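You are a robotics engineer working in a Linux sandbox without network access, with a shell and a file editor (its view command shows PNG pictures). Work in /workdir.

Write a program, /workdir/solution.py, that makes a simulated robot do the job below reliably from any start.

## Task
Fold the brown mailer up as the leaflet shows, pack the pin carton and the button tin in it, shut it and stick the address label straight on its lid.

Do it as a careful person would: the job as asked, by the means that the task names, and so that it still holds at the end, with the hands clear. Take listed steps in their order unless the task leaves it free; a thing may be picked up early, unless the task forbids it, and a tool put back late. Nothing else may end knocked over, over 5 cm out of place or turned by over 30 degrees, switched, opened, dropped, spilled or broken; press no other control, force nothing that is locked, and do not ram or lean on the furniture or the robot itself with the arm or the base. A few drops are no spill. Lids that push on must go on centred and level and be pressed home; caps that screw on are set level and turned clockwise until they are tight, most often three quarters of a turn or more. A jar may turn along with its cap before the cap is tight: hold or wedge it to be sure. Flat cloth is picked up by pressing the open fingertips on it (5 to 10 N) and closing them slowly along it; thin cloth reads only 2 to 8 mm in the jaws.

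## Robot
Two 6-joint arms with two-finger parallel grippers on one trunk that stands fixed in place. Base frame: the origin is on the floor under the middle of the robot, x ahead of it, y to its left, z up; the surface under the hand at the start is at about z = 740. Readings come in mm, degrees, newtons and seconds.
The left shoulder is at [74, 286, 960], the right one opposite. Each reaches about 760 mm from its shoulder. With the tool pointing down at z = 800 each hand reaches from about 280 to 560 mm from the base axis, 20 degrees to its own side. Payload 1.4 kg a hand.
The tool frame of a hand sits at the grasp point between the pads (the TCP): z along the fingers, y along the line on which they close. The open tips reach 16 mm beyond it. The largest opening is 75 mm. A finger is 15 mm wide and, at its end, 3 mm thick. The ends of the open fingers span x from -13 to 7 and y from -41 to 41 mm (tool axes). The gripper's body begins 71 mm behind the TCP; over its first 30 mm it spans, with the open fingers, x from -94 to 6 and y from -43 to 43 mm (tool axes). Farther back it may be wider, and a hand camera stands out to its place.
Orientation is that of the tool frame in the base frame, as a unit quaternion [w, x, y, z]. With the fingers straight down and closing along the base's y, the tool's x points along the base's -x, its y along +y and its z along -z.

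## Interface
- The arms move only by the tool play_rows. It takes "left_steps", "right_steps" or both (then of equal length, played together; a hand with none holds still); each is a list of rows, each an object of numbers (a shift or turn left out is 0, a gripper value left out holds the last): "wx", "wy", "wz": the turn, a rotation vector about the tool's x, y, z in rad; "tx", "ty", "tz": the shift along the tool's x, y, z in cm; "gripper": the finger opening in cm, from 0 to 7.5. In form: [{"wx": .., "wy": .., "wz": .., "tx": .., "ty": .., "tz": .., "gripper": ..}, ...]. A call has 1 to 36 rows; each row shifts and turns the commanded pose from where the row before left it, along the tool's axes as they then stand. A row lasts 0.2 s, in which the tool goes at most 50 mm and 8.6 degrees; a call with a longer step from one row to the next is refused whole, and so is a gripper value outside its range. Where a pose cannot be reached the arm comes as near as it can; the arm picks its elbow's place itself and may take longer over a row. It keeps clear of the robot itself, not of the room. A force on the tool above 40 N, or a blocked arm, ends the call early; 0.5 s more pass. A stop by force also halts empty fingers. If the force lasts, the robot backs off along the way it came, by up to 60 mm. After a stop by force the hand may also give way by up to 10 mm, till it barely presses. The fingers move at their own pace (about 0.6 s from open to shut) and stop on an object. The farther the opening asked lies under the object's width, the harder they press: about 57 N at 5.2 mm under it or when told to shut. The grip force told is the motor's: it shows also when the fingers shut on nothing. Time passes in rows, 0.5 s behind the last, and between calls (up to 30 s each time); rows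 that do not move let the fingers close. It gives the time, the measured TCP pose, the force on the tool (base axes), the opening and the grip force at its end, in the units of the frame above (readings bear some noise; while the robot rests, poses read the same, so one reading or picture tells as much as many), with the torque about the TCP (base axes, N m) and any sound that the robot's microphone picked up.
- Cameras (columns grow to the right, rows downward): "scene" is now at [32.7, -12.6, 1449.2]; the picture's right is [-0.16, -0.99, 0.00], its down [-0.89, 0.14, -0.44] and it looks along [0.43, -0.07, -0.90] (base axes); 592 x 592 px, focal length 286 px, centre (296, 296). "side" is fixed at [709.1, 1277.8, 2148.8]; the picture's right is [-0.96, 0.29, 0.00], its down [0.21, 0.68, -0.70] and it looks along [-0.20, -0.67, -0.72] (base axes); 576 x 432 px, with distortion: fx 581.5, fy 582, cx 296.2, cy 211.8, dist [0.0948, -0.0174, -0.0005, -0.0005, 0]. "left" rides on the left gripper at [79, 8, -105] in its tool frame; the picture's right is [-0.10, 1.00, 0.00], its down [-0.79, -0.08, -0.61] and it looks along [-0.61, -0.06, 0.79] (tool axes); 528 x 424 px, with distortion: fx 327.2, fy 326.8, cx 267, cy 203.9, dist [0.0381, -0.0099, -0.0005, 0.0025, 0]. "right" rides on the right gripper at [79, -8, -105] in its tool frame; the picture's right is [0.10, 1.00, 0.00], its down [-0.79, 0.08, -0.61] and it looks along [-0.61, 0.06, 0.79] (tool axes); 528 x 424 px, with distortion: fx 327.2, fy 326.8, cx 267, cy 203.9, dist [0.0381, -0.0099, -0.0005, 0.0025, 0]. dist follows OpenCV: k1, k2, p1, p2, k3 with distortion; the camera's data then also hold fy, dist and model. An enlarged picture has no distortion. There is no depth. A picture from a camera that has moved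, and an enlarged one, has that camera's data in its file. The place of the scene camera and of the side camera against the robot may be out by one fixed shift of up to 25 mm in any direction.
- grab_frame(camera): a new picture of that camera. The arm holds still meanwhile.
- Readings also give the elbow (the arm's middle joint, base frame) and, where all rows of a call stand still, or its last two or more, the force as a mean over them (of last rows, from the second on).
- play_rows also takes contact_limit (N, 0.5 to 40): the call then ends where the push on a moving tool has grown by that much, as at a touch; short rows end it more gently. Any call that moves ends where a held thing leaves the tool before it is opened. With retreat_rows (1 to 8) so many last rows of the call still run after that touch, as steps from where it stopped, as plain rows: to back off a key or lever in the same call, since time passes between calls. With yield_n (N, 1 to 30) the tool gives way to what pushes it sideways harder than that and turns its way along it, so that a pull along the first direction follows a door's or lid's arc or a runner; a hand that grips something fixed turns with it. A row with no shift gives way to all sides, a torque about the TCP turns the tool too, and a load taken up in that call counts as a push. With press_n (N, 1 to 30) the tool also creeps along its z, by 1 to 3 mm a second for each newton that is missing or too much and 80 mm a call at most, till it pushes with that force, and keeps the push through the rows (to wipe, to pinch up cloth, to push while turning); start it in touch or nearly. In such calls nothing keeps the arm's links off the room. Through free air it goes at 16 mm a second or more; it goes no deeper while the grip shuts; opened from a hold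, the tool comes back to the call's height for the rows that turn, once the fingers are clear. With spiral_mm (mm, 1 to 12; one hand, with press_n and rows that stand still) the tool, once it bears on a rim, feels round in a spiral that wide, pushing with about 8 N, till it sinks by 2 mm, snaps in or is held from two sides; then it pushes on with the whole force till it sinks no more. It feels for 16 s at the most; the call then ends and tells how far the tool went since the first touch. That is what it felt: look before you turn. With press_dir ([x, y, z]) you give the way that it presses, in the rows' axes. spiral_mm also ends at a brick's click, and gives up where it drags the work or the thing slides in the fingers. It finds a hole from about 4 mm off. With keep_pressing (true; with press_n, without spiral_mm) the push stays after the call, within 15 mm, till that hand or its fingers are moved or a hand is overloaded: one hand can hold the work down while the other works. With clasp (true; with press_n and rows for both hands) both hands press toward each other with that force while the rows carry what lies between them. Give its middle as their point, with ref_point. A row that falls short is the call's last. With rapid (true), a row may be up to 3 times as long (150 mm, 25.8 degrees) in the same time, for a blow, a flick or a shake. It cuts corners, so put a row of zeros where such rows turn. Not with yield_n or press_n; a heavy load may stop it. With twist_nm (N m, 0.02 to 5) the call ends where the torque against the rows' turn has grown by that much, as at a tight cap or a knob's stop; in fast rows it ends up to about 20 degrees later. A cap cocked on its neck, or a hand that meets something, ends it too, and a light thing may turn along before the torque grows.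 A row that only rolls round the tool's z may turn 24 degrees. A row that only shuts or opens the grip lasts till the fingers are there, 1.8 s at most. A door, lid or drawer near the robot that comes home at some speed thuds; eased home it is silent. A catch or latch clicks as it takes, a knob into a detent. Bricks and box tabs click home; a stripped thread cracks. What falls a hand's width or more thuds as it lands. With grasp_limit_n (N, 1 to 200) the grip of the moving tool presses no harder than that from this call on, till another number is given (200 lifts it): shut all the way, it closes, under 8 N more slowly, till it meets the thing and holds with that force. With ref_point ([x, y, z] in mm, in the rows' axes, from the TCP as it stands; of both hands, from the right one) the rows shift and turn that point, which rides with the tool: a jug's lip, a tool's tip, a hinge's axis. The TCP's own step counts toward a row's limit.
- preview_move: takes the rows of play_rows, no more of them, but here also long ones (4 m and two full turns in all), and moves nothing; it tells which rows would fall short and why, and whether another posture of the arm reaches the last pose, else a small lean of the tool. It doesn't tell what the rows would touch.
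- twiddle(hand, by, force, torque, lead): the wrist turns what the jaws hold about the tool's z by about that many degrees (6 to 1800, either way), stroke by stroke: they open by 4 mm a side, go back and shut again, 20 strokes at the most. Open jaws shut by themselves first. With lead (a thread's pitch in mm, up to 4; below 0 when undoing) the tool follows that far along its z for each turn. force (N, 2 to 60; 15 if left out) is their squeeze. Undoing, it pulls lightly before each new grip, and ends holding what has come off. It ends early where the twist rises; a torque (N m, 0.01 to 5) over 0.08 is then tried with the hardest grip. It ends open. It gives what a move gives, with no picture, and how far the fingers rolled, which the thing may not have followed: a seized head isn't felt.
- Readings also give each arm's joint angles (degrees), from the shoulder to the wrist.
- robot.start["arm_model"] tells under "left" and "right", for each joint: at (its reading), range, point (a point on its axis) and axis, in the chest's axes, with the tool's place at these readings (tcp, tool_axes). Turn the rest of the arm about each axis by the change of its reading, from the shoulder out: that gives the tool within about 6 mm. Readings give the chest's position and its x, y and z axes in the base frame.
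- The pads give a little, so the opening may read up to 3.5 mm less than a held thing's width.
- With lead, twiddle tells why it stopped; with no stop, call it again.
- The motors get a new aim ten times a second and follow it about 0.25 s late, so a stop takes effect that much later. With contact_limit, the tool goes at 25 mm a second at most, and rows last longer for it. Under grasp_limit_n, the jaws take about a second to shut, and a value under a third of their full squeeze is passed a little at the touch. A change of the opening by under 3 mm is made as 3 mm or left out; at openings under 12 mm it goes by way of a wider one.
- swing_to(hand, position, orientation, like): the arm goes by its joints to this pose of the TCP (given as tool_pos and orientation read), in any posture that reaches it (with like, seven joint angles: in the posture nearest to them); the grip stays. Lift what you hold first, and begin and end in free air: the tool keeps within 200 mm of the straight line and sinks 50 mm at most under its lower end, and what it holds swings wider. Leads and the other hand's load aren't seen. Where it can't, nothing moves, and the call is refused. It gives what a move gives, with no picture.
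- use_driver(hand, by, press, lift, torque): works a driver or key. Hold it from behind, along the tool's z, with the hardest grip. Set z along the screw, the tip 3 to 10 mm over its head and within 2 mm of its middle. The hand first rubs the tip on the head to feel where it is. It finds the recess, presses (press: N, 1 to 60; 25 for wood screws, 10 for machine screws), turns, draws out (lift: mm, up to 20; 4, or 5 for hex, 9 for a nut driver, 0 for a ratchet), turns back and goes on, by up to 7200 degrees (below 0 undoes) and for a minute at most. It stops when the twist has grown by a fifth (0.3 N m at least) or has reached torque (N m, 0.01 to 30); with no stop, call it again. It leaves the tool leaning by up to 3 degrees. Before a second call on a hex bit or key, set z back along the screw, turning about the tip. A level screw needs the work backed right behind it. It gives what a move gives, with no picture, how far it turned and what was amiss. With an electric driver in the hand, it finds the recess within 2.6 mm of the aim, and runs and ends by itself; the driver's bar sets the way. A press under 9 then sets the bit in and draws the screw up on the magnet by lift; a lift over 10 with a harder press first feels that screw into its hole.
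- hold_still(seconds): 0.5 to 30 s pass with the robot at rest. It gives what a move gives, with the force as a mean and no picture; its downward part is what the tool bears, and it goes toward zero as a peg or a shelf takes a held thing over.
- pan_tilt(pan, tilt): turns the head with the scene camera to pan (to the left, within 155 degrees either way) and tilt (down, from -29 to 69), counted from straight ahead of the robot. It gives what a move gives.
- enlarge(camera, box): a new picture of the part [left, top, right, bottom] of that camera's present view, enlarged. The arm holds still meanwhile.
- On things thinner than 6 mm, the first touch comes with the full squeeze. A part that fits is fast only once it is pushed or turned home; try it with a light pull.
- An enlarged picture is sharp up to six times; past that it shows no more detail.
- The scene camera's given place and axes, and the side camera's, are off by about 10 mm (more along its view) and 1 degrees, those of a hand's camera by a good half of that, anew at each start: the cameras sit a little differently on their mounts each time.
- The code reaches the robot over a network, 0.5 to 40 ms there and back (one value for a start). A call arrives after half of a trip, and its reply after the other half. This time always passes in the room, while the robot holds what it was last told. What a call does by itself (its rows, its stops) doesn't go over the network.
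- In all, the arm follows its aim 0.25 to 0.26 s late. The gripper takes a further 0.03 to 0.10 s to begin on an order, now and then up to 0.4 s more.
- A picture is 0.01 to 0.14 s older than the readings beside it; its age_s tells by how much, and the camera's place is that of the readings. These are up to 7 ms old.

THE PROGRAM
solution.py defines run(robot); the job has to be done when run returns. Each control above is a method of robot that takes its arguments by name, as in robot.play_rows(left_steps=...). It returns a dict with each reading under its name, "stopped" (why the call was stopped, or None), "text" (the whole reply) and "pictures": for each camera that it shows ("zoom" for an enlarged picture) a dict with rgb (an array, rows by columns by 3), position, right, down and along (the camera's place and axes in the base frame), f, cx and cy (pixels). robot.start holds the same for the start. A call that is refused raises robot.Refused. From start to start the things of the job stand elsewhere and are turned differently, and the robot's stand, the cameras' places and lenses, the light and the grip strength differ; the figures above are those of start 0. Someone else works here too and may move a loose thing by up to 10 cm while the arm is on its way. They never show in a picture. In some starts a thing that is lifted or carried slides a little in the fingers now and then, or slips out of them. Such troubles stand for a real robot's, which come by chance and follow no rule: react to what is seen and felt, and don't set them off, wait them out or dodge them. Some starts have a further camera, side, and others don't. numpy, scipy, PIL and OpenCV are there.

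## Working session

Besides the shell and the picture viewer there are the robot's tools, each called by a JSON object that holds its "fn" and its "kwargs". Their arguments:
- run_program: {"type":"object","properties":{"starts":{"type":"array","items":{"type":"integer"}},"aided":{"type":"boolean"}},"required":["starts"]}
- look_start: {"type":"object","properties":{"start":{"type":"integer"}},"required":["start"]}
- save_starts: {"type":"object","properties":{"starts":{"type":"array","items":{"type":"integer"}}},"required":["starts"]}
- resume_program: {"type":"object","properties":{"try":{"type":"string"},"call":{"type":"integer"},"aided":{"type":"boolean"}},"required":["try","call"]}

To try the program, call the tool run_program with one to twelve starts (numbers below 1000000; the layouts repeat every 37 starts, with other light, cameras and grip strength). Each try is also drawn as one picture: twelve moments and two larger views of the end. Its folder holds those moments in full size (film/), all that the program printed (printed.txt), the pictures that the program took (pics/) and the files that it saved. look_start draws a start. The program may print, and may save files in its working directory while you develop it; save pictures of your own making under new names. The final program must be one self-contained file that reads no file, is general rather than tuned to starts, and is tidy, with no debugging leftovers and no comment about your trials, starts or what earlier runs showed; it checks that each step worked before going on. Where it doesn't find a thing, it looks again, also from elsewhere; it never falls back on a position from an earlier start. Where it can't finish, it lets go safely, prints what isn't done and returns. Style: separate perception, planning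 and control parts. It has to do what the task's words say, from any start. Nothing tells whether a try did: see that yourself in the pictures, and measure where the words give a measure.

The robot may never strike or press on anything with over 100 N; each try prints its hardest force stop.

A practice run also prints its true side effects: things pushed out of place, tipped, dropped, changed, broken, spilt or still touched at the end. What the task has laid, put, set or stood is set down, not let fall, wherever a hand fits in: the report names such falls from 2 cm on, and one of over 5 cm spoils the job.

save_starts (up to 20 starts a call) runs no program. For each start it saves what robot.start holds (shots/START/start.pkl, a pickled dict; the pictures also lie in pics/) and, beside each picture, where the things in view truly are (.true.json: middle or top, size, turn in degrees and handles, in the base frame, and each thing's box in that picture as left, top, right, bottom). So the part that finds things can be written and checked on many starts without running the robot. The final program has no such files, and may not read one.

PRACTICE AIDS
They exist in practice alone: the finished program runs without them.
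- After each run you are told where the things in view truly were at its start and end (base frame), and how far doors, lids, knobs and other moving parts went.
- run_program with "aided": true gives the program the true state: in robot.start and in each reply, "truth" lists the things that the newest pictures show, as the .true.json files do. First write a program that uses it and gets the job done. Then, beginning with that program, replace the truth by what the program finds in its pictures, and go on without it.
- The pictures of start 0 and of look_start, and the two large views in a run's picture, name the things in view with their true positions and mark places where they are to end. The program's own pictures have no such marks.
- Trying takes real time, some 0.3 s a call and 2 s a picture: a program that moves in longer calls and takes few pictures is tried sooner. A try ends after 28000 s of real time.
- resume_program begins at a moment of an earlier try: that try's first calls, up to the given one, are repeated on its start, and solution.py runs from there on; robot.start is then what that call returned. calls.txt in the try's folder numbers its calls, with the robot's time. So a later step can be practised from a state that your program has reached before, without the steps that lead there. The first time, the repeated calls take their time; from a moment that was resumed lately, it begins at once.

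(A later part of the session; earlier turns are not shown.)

{"fn": "run_program", "kwargs": {"starts": [1,5,6,7,9,20,28,29], "aided": true}}

```text
start 1: the program ran to its end; ended at 2048 s after 763 calls; force stops 1, the hardest at 47 N; side effects: none; picture: runs/119_start1/film.png
truly, at the start (base frame, mm): brown mailer middle [483.0, -1.0, 741.0], turned 78.0 degrees; pin carton middle [509.0, 314.0, 748.0], turned -84.0 degrees; brown mailer inside top [479.0, 0.0, 743.0], turned 78.0 degrees; button tin middle [382.0, 321.0, 748.0], turned 32.0 degrees; address label middle [576.0, -236.0, 815.0], turned -57.0 degrees; brown mailer left inner wall middle [444.0, -183.0, 741.0], turned to 0.0 degrees (shut 90.0, open 0.0); brown mailer left wall top middle [451.0, -152.0, 741.0], turned to 0.0 degrees (shut 90.0, open 0.0); brown mailer left back ear middle [380.0, -95.0, 741.0], turned to 0.0 degrees (shut 90.0, open 0.0); brown mailer left outer wall middle [458.0, -120.0, 741.0], turned to -0.0 degrees (shut 90.0, open 0.0); brown mailer left lid wing middle [300.0, -67.0, 741.0], turned to 0.0 degrees (shut 90.0, open 0.0); label feeder middle [610.0, -214.0, 777.0], turned -57.0 degrees
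truly, at the end (base frame, mm): brown mailer middle [419.0, 4.0, 741.0], turned -96.0 degrees; pin carton middle [426.0, 36.0, 751.0], turned -7.0 degrees; brown mailer inside top [423.0, 4.0, 743.0], turned -96.0 degrees; button tin middle [417.0, -32.0, 751.0], turned -8.0 degrees; address label middle [576.0, -236.0, 815.0], turned -57.0 degrees; brown mailer tuck flap middle [450.0, 1.0, 914.0], turned to 68.3 degrees (shut 90.0, open 0.0); brown mailer right lid wing middle [445.0, -76.0, 853.0], turned to 103.6 degrees (shut 90.0, open 0.0); brown mailer left lid wing middle [461.0, 77.0, 853.0], turned to 103.2 degrees (shut 90.0, open 0.0); brown mailer right wall top middle [409.0, -86.0, 800.0], turned to 82.0 degrees (shut 90.0, open 0.0); brown mailer left wall top middle [429.0, 94.0, 800.0], turned to 81.5 degrees (shut 90.0, open 0.0); brown mailer lid middle [473.0, -2.0, 852.0], turned to -0.4 degrees (shut 90.0, open 0.0); brown mailer right front ear middle [379.0, -82.0, 769.0], turned to 89.5 degrees (shut 90.0, open 0.0); brown mailer right outer wall middle [409.0, -89.0, 771.0], turned to 89.6 degrees (shut 90.0, open 0.0); brown mailer left front ear middle [399.0, 97.0, 769.0], turned to 89.5 degrees (shut 90.0, open 0.0); brown mailer right inner wall middle [410.0, -82.0, 772.0], turned to 97.2 degrees (shut 90.0, open 0.0); brown mailer left outer wall middle [429.0, 97.0, 771.0], turned to 89.6 degrees (shut 90.0, open 0.0)
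truly, parts that move: brown mailer left inner wall turns from 90 (shut) to 0 (open) degrees: 0 at the start, 0 to 110.8 on the way, 97.7 at the end; brown mailer left wall top turns from 90 (shut) to 0 (open) degrees: 0 at the start, -0.1 to 98.3 on the way, 81.5 at the end; brown mailer left back ear turns from 90 (shut) to 0 (open) degrees: 0 at the start, -71 to 143 on the way, 89.5 at the end; brown mailer left outer wall turns from 90 (shut) to 0 (open) degrees: -0 at the start, -0.3 to 90.4 on the way, 89.6 at the end; brown mailer left lid wing turns from 90 (shut) to 0 (open) degrees: 0 at the start, -12.8 to 172 on the way, 103.2 at the end; brown mailer left front ear turns from 90 (shut) to 0 (open) degrees: -0 at the start, -0.2 to 141.4 on the way, 89.5 at the end; brown mailer back wall turns from 90 (shut) to 0 (open) degrees: -0 at the start, -0 to 160.2 on the way, 89.9 at the end; brown mailer lid turns from 90 (shut) to 0 (open) degrees: -0 at the start, -4.8 to 4.5 on the way, -0.4 at the end
ing the wings did not work")
<run_path>.Trouble: folding the wings did not work

real 2677 cpu 89

start 5: the program ran to its end; ended at 1722 s after 625 calls; force stops 1, the hardest at 43 N; side effects: none; picture: runs/119_start5/film.png
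truly, at the start (base frame, mm): brown mailer middle [369.0, -107.0, 741.0], turned 35.0 degrees; pin carton middle [554.0, 244.0, 748.0], turned 91.0 degrees; brown mailer inside top [367.0, -103.0, 743.0], turned 35.0 degrees; button tin middle [244.0, 253.0, 748.0], turned -19.0 degrees; address label middle [395.0, -363.0, 815.0], turned -81.0 degrees; brown mailer front wall middle [417.0, -174.0, 741.0], turned to 0.0 degrees (shut 90.0, open 0.0); brown mailer right lid wing middle [358.0, 88.0, 741.0], turned to 0.0 degrees (shut 90.0, open 0.0); brown mailer left front ear middle [324.0, -239.0, 741.0], turned to -0.0 degrees (shut 90.0, open 0.0); brown mailer tuck flap middle [229.0, 91.0, 741.0], turned to -0.0 degrees (shut 90.0, open 0.0); brown mailer left outer wall middle [269.0, -177.0, 741.0], turned to -0.0 degrees (shut 90.0, open 0.0); brown mailer lid middle [274.0, 28.0, 741.0], turned to -0.0 degrees (shut 90.0, open 0.0); brown mailer left wall top middle [243.0, -196.0, 741.0], turned to 0.0 degrees (shut 90.0, open 0.0); label feeder middle [435.0, -356.0, 777.0], turned -81.0 degrees; brown mailer right back ear middle [415.0, 26.0, 741.0], turned to 0.0 degrees (shut 90.0, open 0.0); brown mailer left inner wall middle [217.0, -215.0, 741.0], turned to 0.0 degrees (shut 90.0, open 0.0); brown mailer right front ear middle [509.0, -107.0, 741.0], turned to -0.0 degrees (shut 90.0, open 0.0)
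truly, at the end (base frame, mm): brown mailer middle [412.0, -33.0, 741.0], turned -73.0 degrees; pin carton middle [554.0, 244.0, 748.0], turned 91.0 degrees; brown mailer inside top [416.0, -31.0, 743.0], turned -73.0 degrees; button tin middle [244.0, 253.0, 748.0], turned -19.0 degrees; address label middle [395.0, -363.0, 815.0], turned -81.0 degrees; brown mailer tuck flap middle [483.0, -10.0, 929.0], turned to -0.0 degrees (shut 90.0, open 0.0); brown mailer left lid wing middle [442.0, 85.0, 852.0], turned to 7.7 degrees (shut 90.0, open 0.0); brown mailer left inner wall middle [382.0, 65.0, 803.0], turned to 71.4 degrees (shut 90.0, open 0.0); brown mailer left wall top middle [374.0, 91.0, 791.0], turned to 37.4 degrees (shut 90.0, open 0.0); brown mailer lid middle [475.0, -13.0, 851.0], turned to -0.2 degrees (shut 90.0, open 0.0); brown mailer left front ear middle [351.0, 44.0, 773.0], turned to 86.1 degrees (shut 90.0, open 0.0); brown mailer left outer wall middle [379.0, 74.0, 764.0], turned to 51.6 degrees (shut 90.0, open 0.0); brown mailer right lid wing middle [505.0, -112.0, 852.0], turned to 0.5 degrees (shut 90.0, open 0.0); brown mailer left back ear middle [417.0, 65.0, 771.0], turned to 85.5 degrees (shut 90.0, open 0.0); label feeder middle [435.0, -356.0, 777.0], turned -81.0 degrees; brown mailer right front ear middle [405.0, -131.0, 773.0], turned to 84.0 degrees (shut 90.0, open 0.0)
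truly, parts that move: brown mailer front wall turns from 90 (shut) to 0 (open) degrees: 0 at the start, 0 to 134.5 on the way, 79.8 at the end; brown mailer right lid wing turns from 90 (shut) to 0 (open) degrees: 0 at the start, 0 to 1.5 on the way, 0.5 at the end; brown mailer left front ear turns from 90 (shut) to 0 (open) degrees: -0 at the start, -0.4 to 146.5 on the way, 86.1 at the end; brown mailer tuck flap turns from 90 (shut) to 0 (open) degrees: -0 at the start, -0 to -0 on the way, -0 at the end; brown mailer left outer wall turns from 90 (shut) to 0 (open) degrees: -0 at the start, -0.5 to 90.4 on the way, 51.6 at the end; brown mailer lid turns from 90 (shut) to 0 (open) degrees: -0 at the start, -3.8 to 3.7 on the way, -0.2 at the end; brown mailer left wall top turns from 90 (shut) to 0 (open) degrees: 0 at the start, -0.2 to 68.5 on the way, 37.4 at the end; brown mailer right back ear turns from 90 (shut) to 0 (open) degrees: 0 at the start, -65.6 to 144.7 on the way, 84.6 at the end
Trouble(what + " did not work")
<run_path>.Trouble: closing a side did not work

real 2465 cpu 70

start 6: the program ran to its end; ended at 2059 s after 744 calls; force stops 0; side effects: none; picture: runs/119_start6/film.png
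truly, at the start (base frame, mm): brown mailer middle [400.0, 158.0, 741.0], turned -146.0 degrees; pin carton middle [483.0, 404.0, 748.0], turned 177.0 degrees; brown mailer inside top [402.0, 155.0, 743.0], turned -146.0 degrees; button tin middle [242.0, 442.0, 748.0], turned -14.0 degrees; address label middle [463.0, -311.0, 815.0], turned -57.0 degrees; brown mailer right inner wall middle [244.0, 55.0, 741.0], turned to 0.0 degrees (shut 90.0, open 0.0); brown mailer right wall top middle [271.0, 72.0, 741.0], turned to 0.0 degrees (shut 90.0, open 0.0); brown mailer right back ear middle [350.0, 27.0, 741.0], turned to 0.0 degrees (shut 90.0, open 0.0); brown mailer right outer wall middle [298.0, 90.0, 741.0], turned to -0.0 degrees (shut 90.0, open 0.0); brown mailer right lid wing middle [405.0, -37.0, 741.0], turned to 0.0 degrees (shut 90.0, open 0.0); brown mailer right front ear middle [260.0, 163.0, 741.0], turned to -0.0 degrees (shut 90.0, open 0.0); brown mailer back wall middle [446.0, 89.0, 741.0], turned to -0.0 degrees (shut 90.0, open 0.0); brown mailer lid middle [491.0, 21.0, 741.0], turned to -0.0 degrees (shut 90.0, open 0.0); brown mailer front wall middle [354.0, 227.0, 741.0], turned to 0.0 degrees (shut 90.0, open 0.0); brown mailer left front ear middle [449.0, 289.0, 741.0], turned to -0.0 degrees (shut 90.0, open 0.0); brown mailer tuck flap middle [534.0, -44.0, 741.0], turned to -0.0 degrees (shut 90.0, open 0.0)
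truly, at the end (base frame, mm): brown mailer middle [437.0, -7.0, 741.0], turned -93.0 degrees; pin carton middle [437.0, 26.0, 751.0], turned 177.0 degrees; brown mailer inside top [441.0, -7.0, 743.0], turned -93.0 degrees; button tin middle [438.0, -40.0, 751.0], turned -3.0 degrees; address label middle [441.0, -24.0, 799.0], turned -89.0 degrees; brown mailer right wall top middle [433.0, -97.0, 800.0], turned to 82.3 degrees (shut 90.0, open 0.0); brown mailer left wall top middle [442.0, 83.0, 800.0], turned to 81.8 degrees (shut 90.0, open 0.0); brown mailer right front ear middle [402.0, -95.0, 769.0], turned to 89.5 degrees (shut 90.0, open 0.0); brown mailer left front ear middle [411.0, 85.0, 769.0], turned to 89.5 degrees (shut 90.0, open 0.0); brown mailer right outer wall middle [432.0, -100.0, 771.0], turned to 89.6 degrees (shut 90.0, open 0.0); brown mailer right lid wing middle [434.0, -84.0, 777.0], turned to 103.1 degrees (shut 90.0, open 0.0); brown mailer right inner wall middle [433.0, -93.0, 772.0], turned to 96.9 degrees (shut 90.0, open 0.0); brown mailer left outer wall middle [442.0, 87.0, 771.0], turned to 89.6 degrees (shut 90.0, open 0.0); brown mailer left lid wing middle [442.0, 71.0, 776.0], turned to 102.0 degrees (shut 90.0, open 0.0); brown mailer left inner wall middle [441.0, 80.0, 772.0], turned to 97.4 degrees (shut 90.0, open 0.0); brown mailer right back ear middle [462.0, -98.0, 769.0], turned to 89.5 degrees (shut 90.0, open 0.0)
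truly, parts that move: brown mailer right inner wall turns from 90 (shut) to 0 (open) degrees: 0 at the start, 0 to 111.7 on the way, 96.9 at the end; brown mailer right wall top turns from 90 (shut) to 0 (open) degrees: 0 at the start, -0.3 to 99 on the way, 82.3 at the end; brown mailer right back ear turns from 90 (shut) to 0 (open) degrees: 0 at the start, -50.1 to 147.3 on the way, 89.5 at the end; brown mailer right outer wall turns from 90 (shut) to 0 (open) degrees: -0 at the start, -0.5 to 90.4 on the way, 89.6 at the end; brown mailer right lid wing turns from 90 (shut) to 0 (open) degrees: 0 at the start, 0 to 172 on the way, 103.1 at the end; brown mailer right front ear turns from 90 (shut) to 0 (open) degrees: -0 at the start, -10 to 142.6 on the way, 89.5 at the end; brown mailer back wall turns from 90 (shut) to 0 (open) degrees: -0 at the start, -0 to 154 on the way, 91 at the end; brown mailer lid turns from 90 (shut) to 0 (open) degrees: -0 at the start, -1.5 to 91.5 on the way, 91.5 at the end
[16.8  4.9 57.6] 4.0
real 2751 cpu 84

start 7: the program ran to its end; ended at 1990 s after 709 calls; force stops 0; side effects: none; picture: runs/119_start7/film.png
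truly, at the start (base frame, mm): brown mailer middle [553.0, 143.0, 741.0], turned 137.0 degrees; pin carton middle [664.0, 452.0, 748.0], turned 70.0 degrees; brown mailer inside top [550.0, 140.0, 743.0], turned 137.0 degrees; button tin middle [366.0, 320.0, 748.0], turned -101.0 degrees; address label middle [408.0, -220.0, 815.0], turned -106.0 degrees; brown mailer tuck flap middle [388.0, -34.0, 741.0], turned to -0.0 degrees (shut 90.0, open 0.0); brown mailer right inner wall middle [417.0, 270.0, 741.0], turned to 0.0 degrees (shut 90.0, open 0.0); brown mailer right lid wing middle [365.0, 93.0, 741.0], turned to 0.0 degrees (shut 90.0, open 0.0); brown mailer right wall top middle [440.0, 249.0, 741.0], turned to 0.0 degrees (shut 90.0, open 0.0); brown mailer lid middle [441.0, 23.0, 741.0], turned to -0.0 degrees (shut 90.0, open 0.0); brown mailer right outer wall middle [463.0, 227.0, 741.0], turned to -0.0 degrees (shut 90.0, open 0.0); brown mailer right back ear middle [414.0, 161.0, 741.0], turned to 0.0 degrees (shut 90.0, open 0.0); label feeder middle [447.0, -231.0, 777.0], turned -106.0 degrees; brown mailer right front ear middle [526.0, 281.0, 741.0], turned to -0.0 degrees (shut 90.0, open 0.0); brown mailer left lid wing middle [516.0, -48.0, 741.0], turned to 0.0 degrees (shut 90.0, open 0.0); brown mailer back wall middle [497.0, 82.0, 741.0], turned to -0.0 degrees (shut 90.0, open 0.0)
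truly, at the end (base frame, mm): brown mailer middle [479.0, 54.0, 741.0], turned -64.0 degrees; pin carton middle [664.0, 452.0, 748.0], turned 70.0 degrees; brown mailer inside top [483.0, 56.0, 743.0], turned -64.0 degrees; button tin middle [366.0, 320.0, 748.0], turned -101.0 degrees; address label middle [408.0, -220.0, 815.0], turned -106.0 degrees; brown mailer left lid wing middle [492.0, 175.0, 852.0], turned to 6.2 degrees (shut 90.0, open 0.0); brown mailer tuck flap middle [546.0, 86.0, 929.0], turned to 0.0 degrees (shut 90.0, open 0.0); brown mailer left inner wall middle [435.0, 147.0, 803.0], turned to 70.8 degrees (shut 90.0, open 0.0); brown mailer left wall top middle [423.0, 172.0, 790.0], turned to 38.7 degrees (shut 90.0, open 0.0); brown mailer lid middle [538.0, 83.0, 851.0], turned to 0.1 degrees (shut 90.0, open 0.0); label feeder middle [447.0, -231.0, 777.0], turned -106.0 degrees; brown mailer left front ear middle [407.0, 123.0, 773.0], turned to 82.6 degrees (shut 90.0, open 0.0); brown mailer left outer wall middle [431.0, 155.0, 764.0], turned to 50.8 degrees (shut 90.0, open 0.0); brown mailer left back ear middle [470.0, 152.0, 771.0], turned to 85.1 degrees (shut 90.0, open 0.0); brown mailer right lid wing middle [583.0, -10.0, 852.0], turned to 0.6 degrees (shut 90.0, open 0.0); brown mailer right front ear middle [487.0, -45.0, 773.0], turned to 82.2 degrees (shut 90.0, open 0.0)
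truly, parts that move: brown mailer tuck flap turns from 90 (shut) to 0 (open) degrees: -0 at the start, -0 to 0.1 on the way, 0 at the end; brown mailer right inner wall turns from 90 (shut) to 0 (open) degrees: 0 at the start, 0 to 0.1 on the way, 0.1 at the end; brown mailer right lid wing turns from 90 (shut) to 0 (open) degrees: 0 at the start, -0.1 to 1.7 on the way, 0.6 at the end; brown mailer right wall top turns from 90 (shut) to 0 (open) degrees: 0 at the start, 0 to 1.3 on the way, 0.6 at the end; brown mailer lid turns from 90 (shut) to 0 (open) degrees: -0 at the start, -5 to 3.5 on the way, 0.1 at the end; brown mailer right outer wall turns from 90 (shut) to 0 (open) degrees: -0 at the start, -0 to 6.4 on the way, 0.1 at the end; brown mailer right back ear turns from 90 (shut) to 0 (open) degrees: 0 at the start, -72 to 150.2 on the way, 88.1 at the end; brown mailer right front ear turns from 90 (shut) to 0 (open) degrees: -0 at the start, -0.1 to 140.5 on the way, 82.2 at the end
Trouble(what + " did not work")
<run_path>.Trouble: closing a side did not work

real 2701 cpu 68

start 9: the program ran to its end; ended at 1643 s after 609 calls; force stops 0; side effects: none; picture: runs/119_start9/film.png
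truly, at the start (base frame, mm): brown mailer middle [393.0, 115.0, 741.0], turned -86.0 degrees; pin carton middle [398.0, 413.0, 748.0], turned -155.0 degrees; brown mailer inside top [396.0, 116.0, 743.0], turned -86.0 degrees; button tin middle [491.0, 296.0, 748.0], turned 179.0 degrees; address label middle [513.0, -124.0, 815.0], turned -119.0 degrees; brown mailer left inner wall middle [379.0, 302.0, 741.0], turned to 0.0 degrees (shut 90.0, open 0.0); brown mailer left wall top middle [382.0, 270.0, 741.0], turned to 0.0 degrees (shut 90.0, open 0.0); brown mailer right front ear middle [319.0, -4.0, 741.0], turned to -0.0 degrees (shut 90.0, open 0.0); brown mailer left outer wall middle [384.0, 238.0, 741.0], turned to -0.0 degrees (shut 90.0, open 0.0); brown mailer left front ear middle [303.0, 223.0, 741.0], turned to -0.0 degrees (shut 90.0, open 0.0); brown mailer front wall middle [310.0, 110.0, 741.0], turned to 0.0 degrees (shut 90.0, open 0.0); brown mailer right outer wall middle [401.0, -7.0, 741.0], turned to -0.0 degrees (shut 90.0, open 0.0); brown mailer left back ear middle [466.0, 235.0, 741.0], turned to 0.0 degrees (shut 90.0, open 0.0); brown mailer right wall top middle [403.0, -39.0, 741.0], turned to 0.0 degrees (shut 90.0, open 0.0); brown mailer right inner wall middle [406.0, -71.0, 741.0], turned to 0.0 degrees (shut 90.0, open 0.0); brown mailer left lid wing middle [550.0, 230.0, 741.0], turned to 0.0 degrees (shut 90.0, open 0.0)
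truly, at the end (base frame, mm): brown mailer middle [371.0, -20.0, 741.0], turned -95.0 degrees; pin carton middle [398.0, 413.0, 748.0], turned -155.0 degrees; brown mailer inside top [375.0, -21.0, 743.0], turned -95.0 degrees; button tin middle [491.0, 296.0, 748.0], turned 179.0 degrees; address label middle [513.0, -124.0, 815.0], turned -119.0 degrees; brown mailer right lid wing middle [425.0, -129.0, 852.0], turned to 1.3 degrees (shut 90.0, open 0.0); brown mailer tuck flap middle [442.0, -27.0, 929.0], turned to 0.0 degrees (shut 90.0, open 0.0); brown mailer left lid wing middle [443.0, 76.0, 852.0], turned to 4.8 degrees (shut 90.0, open 0.0); brown mailer right front ear middle [327.0, -109.0, 773.0], turned to 84.0 degrees (shut 90.0, open 0.0); brown mailer left inner wall middle [380.0, 82.0, 804.0], turned to 72.4 degrees (shut 90.0, open 0.0); brown mailer lid middle [435.0, -26.0, 851.0], turned to 0.3 degrees (shut 90.0, open 0.0); brown mailer right back ear middle [395.0, -115.0, 771.0], turned to 86.2 degrees (shut 90.0, open 0.0); brown mailer right inner wall middle [354.0, -206.0, 742.0], turned to 0.3 degrees (shut 90.0, open 0.0); brown mailer left wall top middle [383.0, 108.0, 791.0], turned to 35.6 degrees (shut 90.0, open 0.0); brown mailer right wall top middle [357.0, -175.0, 742.0], turned to 0.3 degrees (shut 90.0, open 0.0); brown mailer left front ear middle [344.0, 74.0, 773.0], turned to 86.1 degrees (shut 90.0, open 0.0)
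truly, parts that move: brown mailer left inner wall turns from 90 (shut) to 0 (open) degrees: 0 at the start, 0 to 121.3 on the way, 72.4 at the end; brown mailer left wall top turns from 90 (shut) to 0 (open) degrees: 0 at the start, -0.3 to 65 on the way, 35.6 at the end; brown mailer right front ear turns from 90 (shut) to 0 (open) degrees: -0 at the start, -0.8 to 143.5 on the way, 84 at the end; brown mailer left outer wall turns from 90 (shut) to 0 (open) degrees: -0 at the start, -0.1 to 90.5 on the way, 52 at the end; brown mailer left front ear turns from 90 (shut) to 0 (open) degrees: -0 at the start, -0.8 to 146.4 on the way, 86.1 at the end; brown mailer front wall turns from 90 (shut) to 0 (open) degrees: 0 at the start, 0 to 134.8 on the way, 80 at the end; brown mailer right outer wall turns from 90 (shut) to 0 (open) degrees: -0 at the start, -0 to 6.4 on the way, 0.2 at the end; brown mailer left back ear turns from 90 (shut) to 0 (open) degrees: 0 at the start, -68.9 to 142.6 on the way, 83.8 at the end
Trouble(what + " did not work")
<run_path>.Trouble: closing a side did not work

real 2241 cpu 72

start 20: the program ran to its end; ended at 1892 s after 721 calls; force stops 0; side effects: none; picture: runs/119_start20/film.png
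truly, at the start (base frame, mm): brown mailer middle [414.0, 108.0, 741.0], turned -159.0 degrees; pin carton middle [608.0, 319.0, 748.0], turned -65.0 degrees; brown mailer inside top [415.0, 104.0, 743.0], turned -159.0 degrees; button tin middle [398.0, 484.0, 748.0], turned 80.0 degrees; address label middle [401.0, -271.0, 815.0], turned -72.0 degrees; brown mailer right back ear middle [337.0, -9.0, 741.0], turned to 0.0 degrees (shut 90.0, open 0.0); brown mailer right inner wall middle [240.0, 41.0, 741.0], turned to -0.0 degrees (shut 90.0, open 0.0); brown mailer right wall top middle [269.0, 52.0, 741.0], turned to -0.0 degrees (shut 90.0, open 0.0); brown mailer right outer wall middle [299.0, 64.0, 741.0], turned to -0.0 degrees (shut 90.0, open 0.0); brown mailer right lid wing middle [377.0, -83.0, 741.0], turned to 0.0 degrees (shut 90.0, open 0.0); brown mailer front wall middle [384.0, 185.0, 741.0], turned to 0.0 degrees (shut 90.0, open 0.0); brown mailer right front ear middle [278.0, 143.0, 741.0], turned to -0.0 degrees (shut 90.0, open 0.0); brown mailer left front ear middle [490.0, 225.0, 741.0], turned to -0.0 degrees (shut 90.0, open 0.0); brown mailer back wall middle [444.0, 30.0, 741.0], turned to -0.0 degrees (shut 90.0, open 0.0); brown mailer lid middle [473.0, -46.0, 741.0], turned to -0.0 degrees (shut 90.0, open 0.0); brown mailer left outer wall middle [528.0, 152.0, 741.0], turned to -0.0 degrees (shut 90.0, open 0.0)
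truly, at the end (base frame, mm): brown mailer middle [449.0, 43.0, 741.0], turned -79.0 degrees; pin carton middle [442.0, 73.0, 751.0], turned 11.0 degrees; brown mailer inside top [453.0, 44.0, 743.0], turned -79.0 degrees; button tin middle [455.0, 8.0, 751.0], turned 11.0 degrees; address label middle [401.0, -271.0, 815.0], turned -72.0 degrees; brown mailer left lid wing middle [464.0, 131.0, 852.0], turned to 87.4 degrees (shut 90.0, open 0.0); brown mailer tuck flap middle [479.0, 49.0, 919.0], turned to 53.6 degrees (shut 90.0, open 0.0); brown mailer right lid wing middle [494.0, -26.0, 852.0], turned to 103.4 degrees (shut 90.0, open 0.0); brown mailer left wall top middle [432.0, 132.0, 800.0], turned to 81.2 degrees (shut 90.0, open 0.0); brown mailer right wall top middle [466.0, -45.0, 800.0], turned to 81.7 degrees (shut 90.0, open 0.0); brown mailer left front ear middle [402.0, 126.0, 769.0], turned to 89.5 degrees (shut 90.0, open 0.0); brown mailer left outer wall middle [431.0, 135.0, 771.0], turned to 89.6 degrees (shut 90.0, open 0.0); brown mailer left inner wall middle [432.0, 128.0, 772.0], turned to 98.0 degrees (shut 90.0, open 0.0); brown mailer lid middle [500.0, 53.0, 852.0], turned to 0.6 degrees (shut 90.0, open 0.0); brown mailer left back ear middle [461.0, 138.0, 769.0], turned to 89.5 degrees (shut 90.0, open 0.0); brown mailer right front ear middle [436.0, -51.0, 769.0], turned to 89.5 degrees (shut 90.0, open 0.0)
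truly, parts that move: brown mailer right back ear turns from 90 (shut) to 0 (open) degrees: 0 at the start, -56.3 to 143.1 on the way, 89.5 at the end; brown mailer right inner wall turns from 90 (shut) to 0 (open) degrees: -0 at the start, -0 to 111 on the way, 97.5 at the end; brown mailer right wall top turns from 90 (shut) to 0 (open) degrees: -0 at the start, -0 to 98.9 on the way, 81.7 at the end; brown mailer right outer wall turns from 90 (shut) to 0 (open) degrees: -0 at the start, -0 to 90.4 on the way, 89.6 at the end; brown mailer right lid wing turns from 90 (shut) to 0 (open) degrees: 0 at the start, -0.1 to 172 on the way, 103.4 at the end; brown mailer front wall turns from 90 (shut) to 0 (open) degrees: 0 at the start, 0 to 140.6 on the way, 90.4 at the end; brown mailer right front ear turns from 90 (shut) to 0 (open) degrees: -0 at the start, -8.7 to 144.4 on the way, 89.5 at the end; brown mailer left front ear turns from 90 (shut) to 0 (open) degrees: -0 at the start, -8.7 to 145.6 on the way, 89.5 at the end
ing the wings did not work")
<run_path>.Trouble: folding the wings did not work

real 2426 cpu 75

start 28: the program ran to its end; ended at 1452 s after 549 calls; force stops 1, the hardest at 40 N; side effects: none; picture: runs/119_start28/film.png
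truly, at the start (base frame, mm): brown mailer middle [403.0, -1.0, 741.0], turned -98.0 degrees; pin carton middle [676.0, 223.0, 748.0], turned -140.0 degrees; brown mailer inside top [406.0, -2.0, 743.0], turned -98.0 degrees; button tin middle [388.0, 336.0, 748.0], turned 18.0 degrees; address label middle [608.0, -337.0, 815.0], turned -78.0 degrees; brown mailer right front ear middle [307.0, -103.0, 741.0], turned to -0.0 degrees (shut 90.0, open 0.0); brown mailer left front ear middle [337.0, 122.0, 741.0], turned to -0.0 degrees (shut 90.0, open 0.0); brown mailer right outer wall middle [386.0, -123.0, 741.0], turned to -0.0 degrees (shut 90.0, open 0.0); brown mailer left wall top middle [423.0, 152.0, 741.0], turned to 0.0 degrees (shut 90.0, open 0.0); brown mailer left inner wall middle [427.0, 184.0, 741.0], turned to 0.0 degrees (shut 90.0, open 0.0); brown mailer left outer wall middle [419.0, 120.0, 741.0], turned to -0.0 degrees (shut 90.0, open 0.0); brown mailer right wall top middle [382.0, -155.0, 741.0], turned to 0.0 degrees (shut 90.0, open 0.0); brown mailer front wall middle [321.0, 10.0, 741.0], turned to -0.0 degrees (shut 90.0, open 0.0); brown mailer right inner wall middle [378.0, -186.0, 741.0], turned to 0.0 degrees (shut 90.0, open 0.0); brown mailer right back ear middle [468.0, -125.0, 741.0], turned to 0.0 degrees (shut 90.0, open 0.0); brown mailer left back ear middle [498.0, 101.0, 741.0], turned to 0.0 degrees (shut 90.0, open 0.0)
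truly, at the end (base frame, mm): brown mailer middle [421.0, -5.0, 741.0], turned -75.0 degrees; pin carton middle [676.0, 223.0, 748.0], turned -140.0 degrees; brown mailer inside top [425.0, -4.0, 743.0], turned -75.0 degrees; button tin middle [388.0, 336.0, 748.0], turned 18.0 degrees; address label middle [608.0, -337.0, 815.0], turned -78.0 degrees; brown mailer left lid wing middle [455.0, 110.0, 852.0], turned to 7.0 degrees (shut 90.0, open 0.0); brown mailer tuck flap middle [491.0, 13.0, 929.0], turned to -0.0 degrees (shut 90.0, open 0.0); brown mailer left inner wall middle [395.0, 94.0, 803.0], turned to 71.7 degrees (shut 90.0, open 0.0); brown mailer left wall top middle [388.0, 120.0, 791.0], turned to 37.6 degrees (shut 90.0, open 0.0); brown mailer lid middle [484.0, 11.0, 851.0], turned to 0.0 degrees (shut 90.0, open 0.0); brown mailer left front ear middle [363.0, 74.0, 773.0], turned to 84.9 degrees (shut 90.0, open 0.0); brown mailer left outer wall middle [393.0, 102.0, 764.0], turned to 51.6 degrees (shut 90.0, open 0.0); brown mailer left back ear middle [430.0, 92.0, 771.0], turned to 84.1 degrees (shut 90.0, open 0.0); brown mailer right lid wing middle [510.0, -89.0, 852.0], turned to 0.7 degrees (shut 90.0, open 0.0); brown mailer right front ear middle [411.0, -104.0, 773.0], turned to 82.6 degrees (shut 90.0, open 0.0); brown mailer front wall middle [364.0, -21.0, 770.0], turned to 79.9 degrees (shut 90.0, open 0.0)
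truly, parts that move: brown mailer right front ear turns from 90 (shut) to 0 (open) degrees: -0 at the start, -0.5 to 141 on the way, 82.6 at the end; brown mailer left front ear turns from 90 (shut) to 0 (open) degrees: -0 at the start, -0.5 to 144.4 on the way, 84.9 at the end; brown mailer right outer wall turns from 90 (shut) to 0 (open) degrees: -0 at the start, -0 to 5.8 on the way, 0.2 at the end; brown mailer left wall top turns from 90 (shut) to 0 (open) degrees: 0 at the start, -0.3 to 68.5 on the way, 37.6 at the end; brown mailer left inner wall turns from 90 (shut) to 0 (open) degrees: 0 at the start, 0 to 120.1 on the way, 71.7 at the end; brown mailer left outer wall turns from 90 (shut) to 0 (open) degrees: -0 at the start, -0.1 to 90.4 on the way, 51.6 at the end; brown mailer right wall top turns from 90 (shut) to 0 (open) degrees: 0 at the start, 0 to 0.4 on the way, 0.1 at the end; brown mailer front wall turns from 90 (shut) to 0 (open) degrees: -0 at the start, -0 to 134.5 on the way, 79.9 at the end
Trouble(what + " did not work")
<run_path>.Trouble: closing a side did not work

real 2102 cpu 51

start 29: the program ran to its end; ended at 1786 s after 682 calls; force stops 0; side effects: none; picture: runs/119_start29/film.png
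truly, at the start (base frame, mm): brown mailer middle [491.0, 113.0, 741.0], turned -9.0 degrees; pin carton middle [379.0, 414.0, 748.0], turned 117.0 degrees; brown mailer inside top [492.0, 117.0, 743.0], turned -9.0 degrees; button tin middle [517.0, 455.0, 748.0], turned -38.0 degrees; address label middle [316.0, -139.0, 815.0], turned -105.0 degrees; brown mailer left front ear middle [367.0, 50.0, 741.0], turned to -0.0 degrees (shut 90.0, open 0.0); brown mailer left inner wall middle [307.0, 141.0, 741.0], turned to 0.0 degrees (shut 90.0, open 0.0); brown mailer left wall top middle [338.0, 137.0, 741.0], turned to 0.0 degrees (shut 90.0, open 0.0); label feeder middle [355.0, -150.0, 777.0], turned -105.0 degrees; brown mailer left outer wall middle [370.0, 132.0, 741.0], turned to -0.0 degrees (shut 90.0, open 0.0); brown mailer front wall middle [479.0, 32.0, 741.0], turned to 0.0 degrees (shut 90.0, open 0.0); brown mailer left back ear middle [391.0, 211.0, 741.0], turned to 0.0 degrees (shut 90.0, open 0.0); brown mailer left lid wing middle [414.0, 292.0, 741.0], turned to 0.0 degrees (shut 90.0, open 0.0); brown mailer back wall middle [504.0, 196.0, 741.0], turned to -0.0 degrees (shut 90.0, open 0.0); brown mailer lid middle [516.0, 276.0, 741.0], turned to -0.0 degrees (shut 90.0, open 0.0); brown mailer tuck flap middle [528.0, 353.0, 741.0], turned to -0.0 degrees (shut 90.0, open 0.0)
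truly, at the end (base frame, mm): brown mailer middle [445.0, 19.0, 741.0], turned -91.0 degrees; pin carton middle [451.0, 52.0, 751.0], turned -180.0 degrees; brown mailer inside top [449.0, 19.0, 743.0], turned -91.0 degrees; button tin middle [455.0, -6.0, 751.0], turned -1.0 degrees; address label middle [316.0, -139.0, 815.0], turned -105.0 degrees; brown mailer right lid wing middle [475.0, -64.0, 852.0], turned to 87.0 degrees (shut 90.0, open 0.0); brown mailer left lid wing middle [477.0, 102.0, 852.0], turned to 87.2 degrees (shut 90.0, open 0.0); brown mailer tuck flap middle [474.0, 19.0, 917.0], turned to 59.2 degrees (shut 90.0, open 0.0); label feeder middle [355.0, -150.0, 777.0], turned -105.0 degrees; brown mailer right wall top middle [444.0, -71.0, 800.0], turned to 82.7 degrees (shut 90.0, open 0.0); brown mailer left wall top middle [446.0, 109.0, 801.0], turned to 72.9 degrees (shut 90.0, open 0.0); brown mailer right front ear middle [413.0, -70.0, 769.0], turned to 89.5 degrees (shut 90.0, open 0.0); brown mailer left front ear middle [415.0, 110.0, 769.0], turned to 89.5 degrees (shut 90.0, open 0.0); brown mailer right outer wall middle [443.0, -74.0, 771.0], turned to 89.6 degrees (shut 90.0, open 0.0); brown mailer right inner wall middle [444.0, -67.0, 772.0], turned to 96.6 degrees (shut 90.0, open 0.0); brown mailer lid middle [497.0, 19.0, 852.0], turned to 0.3 degrees (shut 90.0, open 0.0)
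truly, parts that move: brown mailer left front ear turns from 90 (shut) to 0 (open) degrees: -0 at the start, -11.4 to 147 on the way, 89.5 at the end; brown mailer left inner wall turns from 90 (shut) to 0 (open) degrees: 0 at the start, 0 to 111.8 on the way, 106.1 at the end; brown mailer left wall top turns from 90 (shut) to 0 (open) degrees: 0 at the start, 0 to 80.2 on the way, 72.9 at the end; brown mailer left outer wall turns from 90 (shut) to 0 (open) degrees: -0 at the start, -0.2 to 90.4 on the way, 89.8 at the end; brown mailer front wall turns from 90 (shut) to 0 (open) degrees: 0 at the start, 0 to 141.9 on the way, 89.7 at the end; brown mailer left back ear turns from 90 (shut) to 0 (open) degrees: 0 at the start, -67.1 to 144.5 on the way, 89.5 at the end; brown mailer left lid wing turns from 90 (shut) to 0 (open) degrees: 0 at the start, 0 to 172 on the way, 87.2 at the end; brown mailer back wall turns from 90 (shut) to 0 (open) degrees: -0 at the start, -0 to 159 on the way, 90.6 at the end
ing the wings did not work")
<run_path>.Trouble: folding the wings did not work

real 2341 cpu 79
```

```bash
cd /workdir && ls && wc -l src/* && cat mk.sh && ls runs | tail -12 && grep FAIL off.txt | head
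```

```text
__pycache__
dev
exp
mk.sh
off.txt
old
pics
runs
shots
solution.py
src
start0
   339 src/a_geom.py
   157 src/b_model.py
   341 src/c_see.py
   412 src/d_plan.py
   561 src/e_strokes.py
   177 src/f_control.py
   239 src/g_hands.py
   195 src/h_job.py
  2421 total
#!/bin/bash
# mk.sh exp/file [run call]...
cd /workdir; f=$1; shift; { cat src/*.py dev/h.py
while [ $# -gt 0 ]; do cat runs/$1/ck$2.txt; echo "STATES[$(awk -v n=$2 '$1==n{print $2}' runs/$1/calls.txt)]=STATE"; shift 2; done; cat $f; } > solution.py; python3 -m py_compile solution.py
116_start7
117_start28
117_start7
118_start28
119_start1
119_start20
119_start28
119_start29
119_start5
119_start6
119_start7
119_start9
2  :(430,140,-120) W:lrrrl(510,60,-70)ll E:l(430,180,-90)rrrl(430,140,-80)ll S:lrll(550,0,-80)rl(430,240,-80)r P:ll Wi:ll FAIL Trouble('there is no room on the table for folding the wings') sim 1159 cpu 65
8  :(330,-20,-80) W:(390,20,-80)lllllll E:rrll S:l(410,0,-90)llll(410,40,-90)rr P:lll Wi:lll T:l L: FAIL Trouble('there is no room on the table for sticking the label on') sim 1237 cpu 149
```

```bash
cd /workdir && cat src/h_job.py
```

```text
# =========================================================================== control: the job

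class Job:
    """Does the steps one after the other, and looks after each whether it has worked."""

    def __init__(self, robot):
        self.motion, self.world = Motion(robot), World()
        self.arms = self.motion.arms
        self.planner = Planner(self.world, self.arms)
        self.hands = Hands(self.motion, self.planner)
        self.lookout = Lookout(Eyes(robot, self.arms), self.hands)
        self.tried = 0  # strokes made so far for the step in hand

    @property
    def mailer(self):
        return self.world.mailer

    def slide(self, route):
        """Slide the mailer along a route, as far as the hands can go."""
        plan, place = self.planner.tow(route)
        if plan:
            done = self.hands.perform(plan)
        else:
            strokes, place = self.planner.drag(route)
            done = self.hands.drag(strokes)
        if done:
            self.world.mailer = self.mailer.but(place)
        self.lookout.look()

    def attempts(self, count):
        """Count some attempts, with more and more liberty to do things in another way."""
        for attempt in range(count):
            self.planner.whim = 5 * attempt
            yield attempt

    def prepare(self, what, ways, **options):
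        """A plan for one of the strokes that ways gives, the mailer being slid to where it can be made."""
        for _ in range(7):
            strokes, holds = ways()
            plan = self.planner.here(strokes, holds, **options)
            if plan:
                return plan
            route = self.planner.route(strokes, holds, 24, **options)
            if route is None:
                break
            self.slide(route)
            self.planner.whim += 3
        raise Trouble("there is no room on the table for " + what)

    def achieve(self, what, done, ways, tries=6):
        """Repeat the strokes that ways gives until done says so."""
        for self.tried in self.attempts(tries):
            if self.mailer["rear"] > 4:
                self.hands.perform(self.prepare("setting the mailer down", lambda: (pats(self.mailer), None)))
                self.lookout.look()
            if done():
                return
            self.hands.perform(self.prepare(what, ways))
            self.lookout.look()
        if not done():
            raise Trouble(what + " did not work")

    def lay_out(self):
        """Turn the flat mailer so that its front is towards the robot."""
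        for _ in self.attempts(6):
            route = self.planner.route(front_folds(self.mailer.but(front=45), [59]))
            if route is None or norm((route[-1] - route[0]) * [1, 1, 3]) < 70:
                return
            self.slide(route)

    def raise_walls(self):
        """The back wall is half raised first, as a low lid tips the mailer and an upright one is in the hands' way."""
        def lift(name, least):
            self.achieve(f"lifting the {name} wall", lambda: self.mailer[name] > least,
                         lambda: (lifts(self.mailer, name), None), 8)

        def push(name, least, top):
            self.achieve(f"folding the {name} wall", lambda: self.mailer[name] > least,
                         lambda: wall_pushes(self.mailer, name, top + min(2 * self.tried, 7)))
        lift("back", 27)
        lift("front", 39)
        self.achieve("folding the front wall", lambda: self.mailer["front"] > 62, lambda: (front_folds(self.mailer), None), 4)
        push("back", 42, 100)
        push("front", 75, 149)
        push("back", 83, 149)

    def turn_ears(self):
        for name in ("back_earR", "front_earR", "back_earL", "front_earL"):
            self.achieve("turning an ear in", lambda: self.mailer[name] > 68,
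                         lambda: ear_pushes(self.mailer, name), 6)

    def close_side(self, letter):
        def ways():
            for ear in ("back_ear" + letter, "front_ear" + letter):
                if self.mailer[ear] < 58:
                    return ear_pushes(self.mailer, ear)
            if self.mailer["outer" + letter] < 32:
                return side_lifts(self.mailer, letter)
            if self.mailer["back"] < 84:
                return wall_pushes(self.mailer, "back", 94)
            return roll_overs(self.mailer, letter)
        self.achieve("closing a side", lambda: self.mailer.side_is_home(letter), ways, 8)

    def pack(self, name, x, squeeze):
        def drops(pitch=31):
            return item_drops(self.mailer, item_grip(pitch), ITEMS[name][1], squeeze, x)

        things, here = self.world.things, self.planner.here
        for _ in range(8):
            self.lookout.find_item(name)
            if self.mailer.holds(things[name]):
                del things[name]
                return
            self.prepare("packing", lambda: (drops(), None), spare=ITEMS)
            plans = (here(item_picks(self.mailer, things[name], pitch, squeeze), spare=[name], arms=[arm])
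                     for pitch, arm in product((31, 27, 35), self.arms) if here(drops(pitch), spare=ITEMS, arms=[arm]))
            plan = next(filter(None, plans), None)
            if plan:
                self.transfer(name, plan, x, squeeze)
            else:
                plan, shift = self.planner.fetch(name)
                self.hands.perform(plan)
                things[name] = things[name].at(frame(shift) @ things[name].T)
        raise Trouble(f"packing the {name} did not work")

    def transfer(self, name, plan, x, squeeze):
        arm, width, base = plan.arm, ITEMS[name][1], self.mailer.base
        self.hands.perform(plan)
        if abs(arm.opening - width) > 6:
            self.hands.work(arm, [step._replace(opening=75) for step in plan.stroke.work[::-1]])
            return
        item = self.world.things.pop(name)
        grip = inverse(item.T) @ base @ plan.stroke.work[-1].pose
        drop = self.planner.here(item_drops(self.mailer, grip, width, squeeze, x), spare=ITEMS, arms=[arm]).stroke
        self.hands.carry(arm, base @ drop.poses[0], apply(inverse(grip), item.outline - ITEM_HEIGHT / 2 * EZ))
        self.hands.work(arm, [step._replace(opening=0) for step in drop.work[1:]] + drop.leave)
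        self.world.things[name] = item.at(base @ drop.work[-1].pose @ inverse(grip))

    def fold_tuck(self):
        """The tuck flap is to keep enough of its fold to be guided in, and enough spring to keep the lid shut."""
        top = 110
        for _ in self.attempts(6):
            if self.mailer["tuck"] > 57:
                return
            self.hands.perform(self.prepare("folding the tuck flap", lambda: tuck_folds(self.mailer, top)))
            self.lookout.look()
            top += (62 - self.mailer["tuck"]) / 0.7 if self.mailer["tuck"] > 42 else 3
        raise Trouble("folding the tuck flap did not work")

    def fold_wings(self):
        """Each hand lays a wing flat while the other one holds the lid."""
        for _ in self.attempts(4):
            last, first = sorted("LR", key=lambda letter: self.mailer["wing" + letter])
            if self.mailer["wing" + last] > 88:
                return
            plan = self.prepare("folding the wings", lambda: (wing_folds(self.mailer, last), wing_folds(self.mailer, first)))
            grip = self.planner.here(lid_grips(self.mailer, last), arms=[plan.arm])
            self.hands.perform(plan, grip and grip.stroke)
            self.lookout.look()
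        raise Trouble("folding the wings did not work")

    def shut_lid(self):
        def ways():
            if self.mailer["lid"] > 63 and self.mailer["tuck"] > 85:
                return lid_presses(self.mailer), None
            return tuck_ins(self.mailer)
        self.achieve("shutting the lid", lambda: self.mailer["lid"] > 87, ways, 3)

    def stick_label(self):
        def picks(arm):
            plans = {grip: self.planner.here(label_picks(self.mailer, label, grip), spare=["feeder"], arms=[arm]) for grip in LABEL_GRIPS}
            return {grip: plan for grip, plan in plans.items() if plan}

        def ways():
            lays.update({lay: grip for grip in grips for lay in label_lays(self.mailer, grip)})
            return label_dabs(self.mailer, [(0, 22)]), list(lays)
        self.lookout.find_label()
        label, lays = self.world.label, {}
        arm = max(self.arms, key=lambda arm: len(picks(arm)))
        grips, presser = picks(arm), self.planner.other(arm)
        if not grips:
            raise Trouble("the label is out of reach")
        _, press, _, lay = self.prepare("sticking the label on", ways, arms=[presser])
        self.hands.perform(picks(arm)[lays[lay]])
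        base = self.mailer.base
        self.hands.make_way(arm, base @ lay.poses)
        self.hands.carry(arm, base @ lay.poses[0], TIP + [[-30, 0, LABEL_FREE], [30, 0, LABEL_FREE]])
        self.hands.busy.add(arm)
        self.hands.work(arm, lay.work[1:])
        self.hands.begin(presser, press)
        self.hands.finish(arm, lay)
        self.hands.finish(presser, press)
        self.hands.perform(self.planner.here(label_dabs(self.mailer, list(product((-18, 18), (34, 17, 0, -17, -35))))))
```

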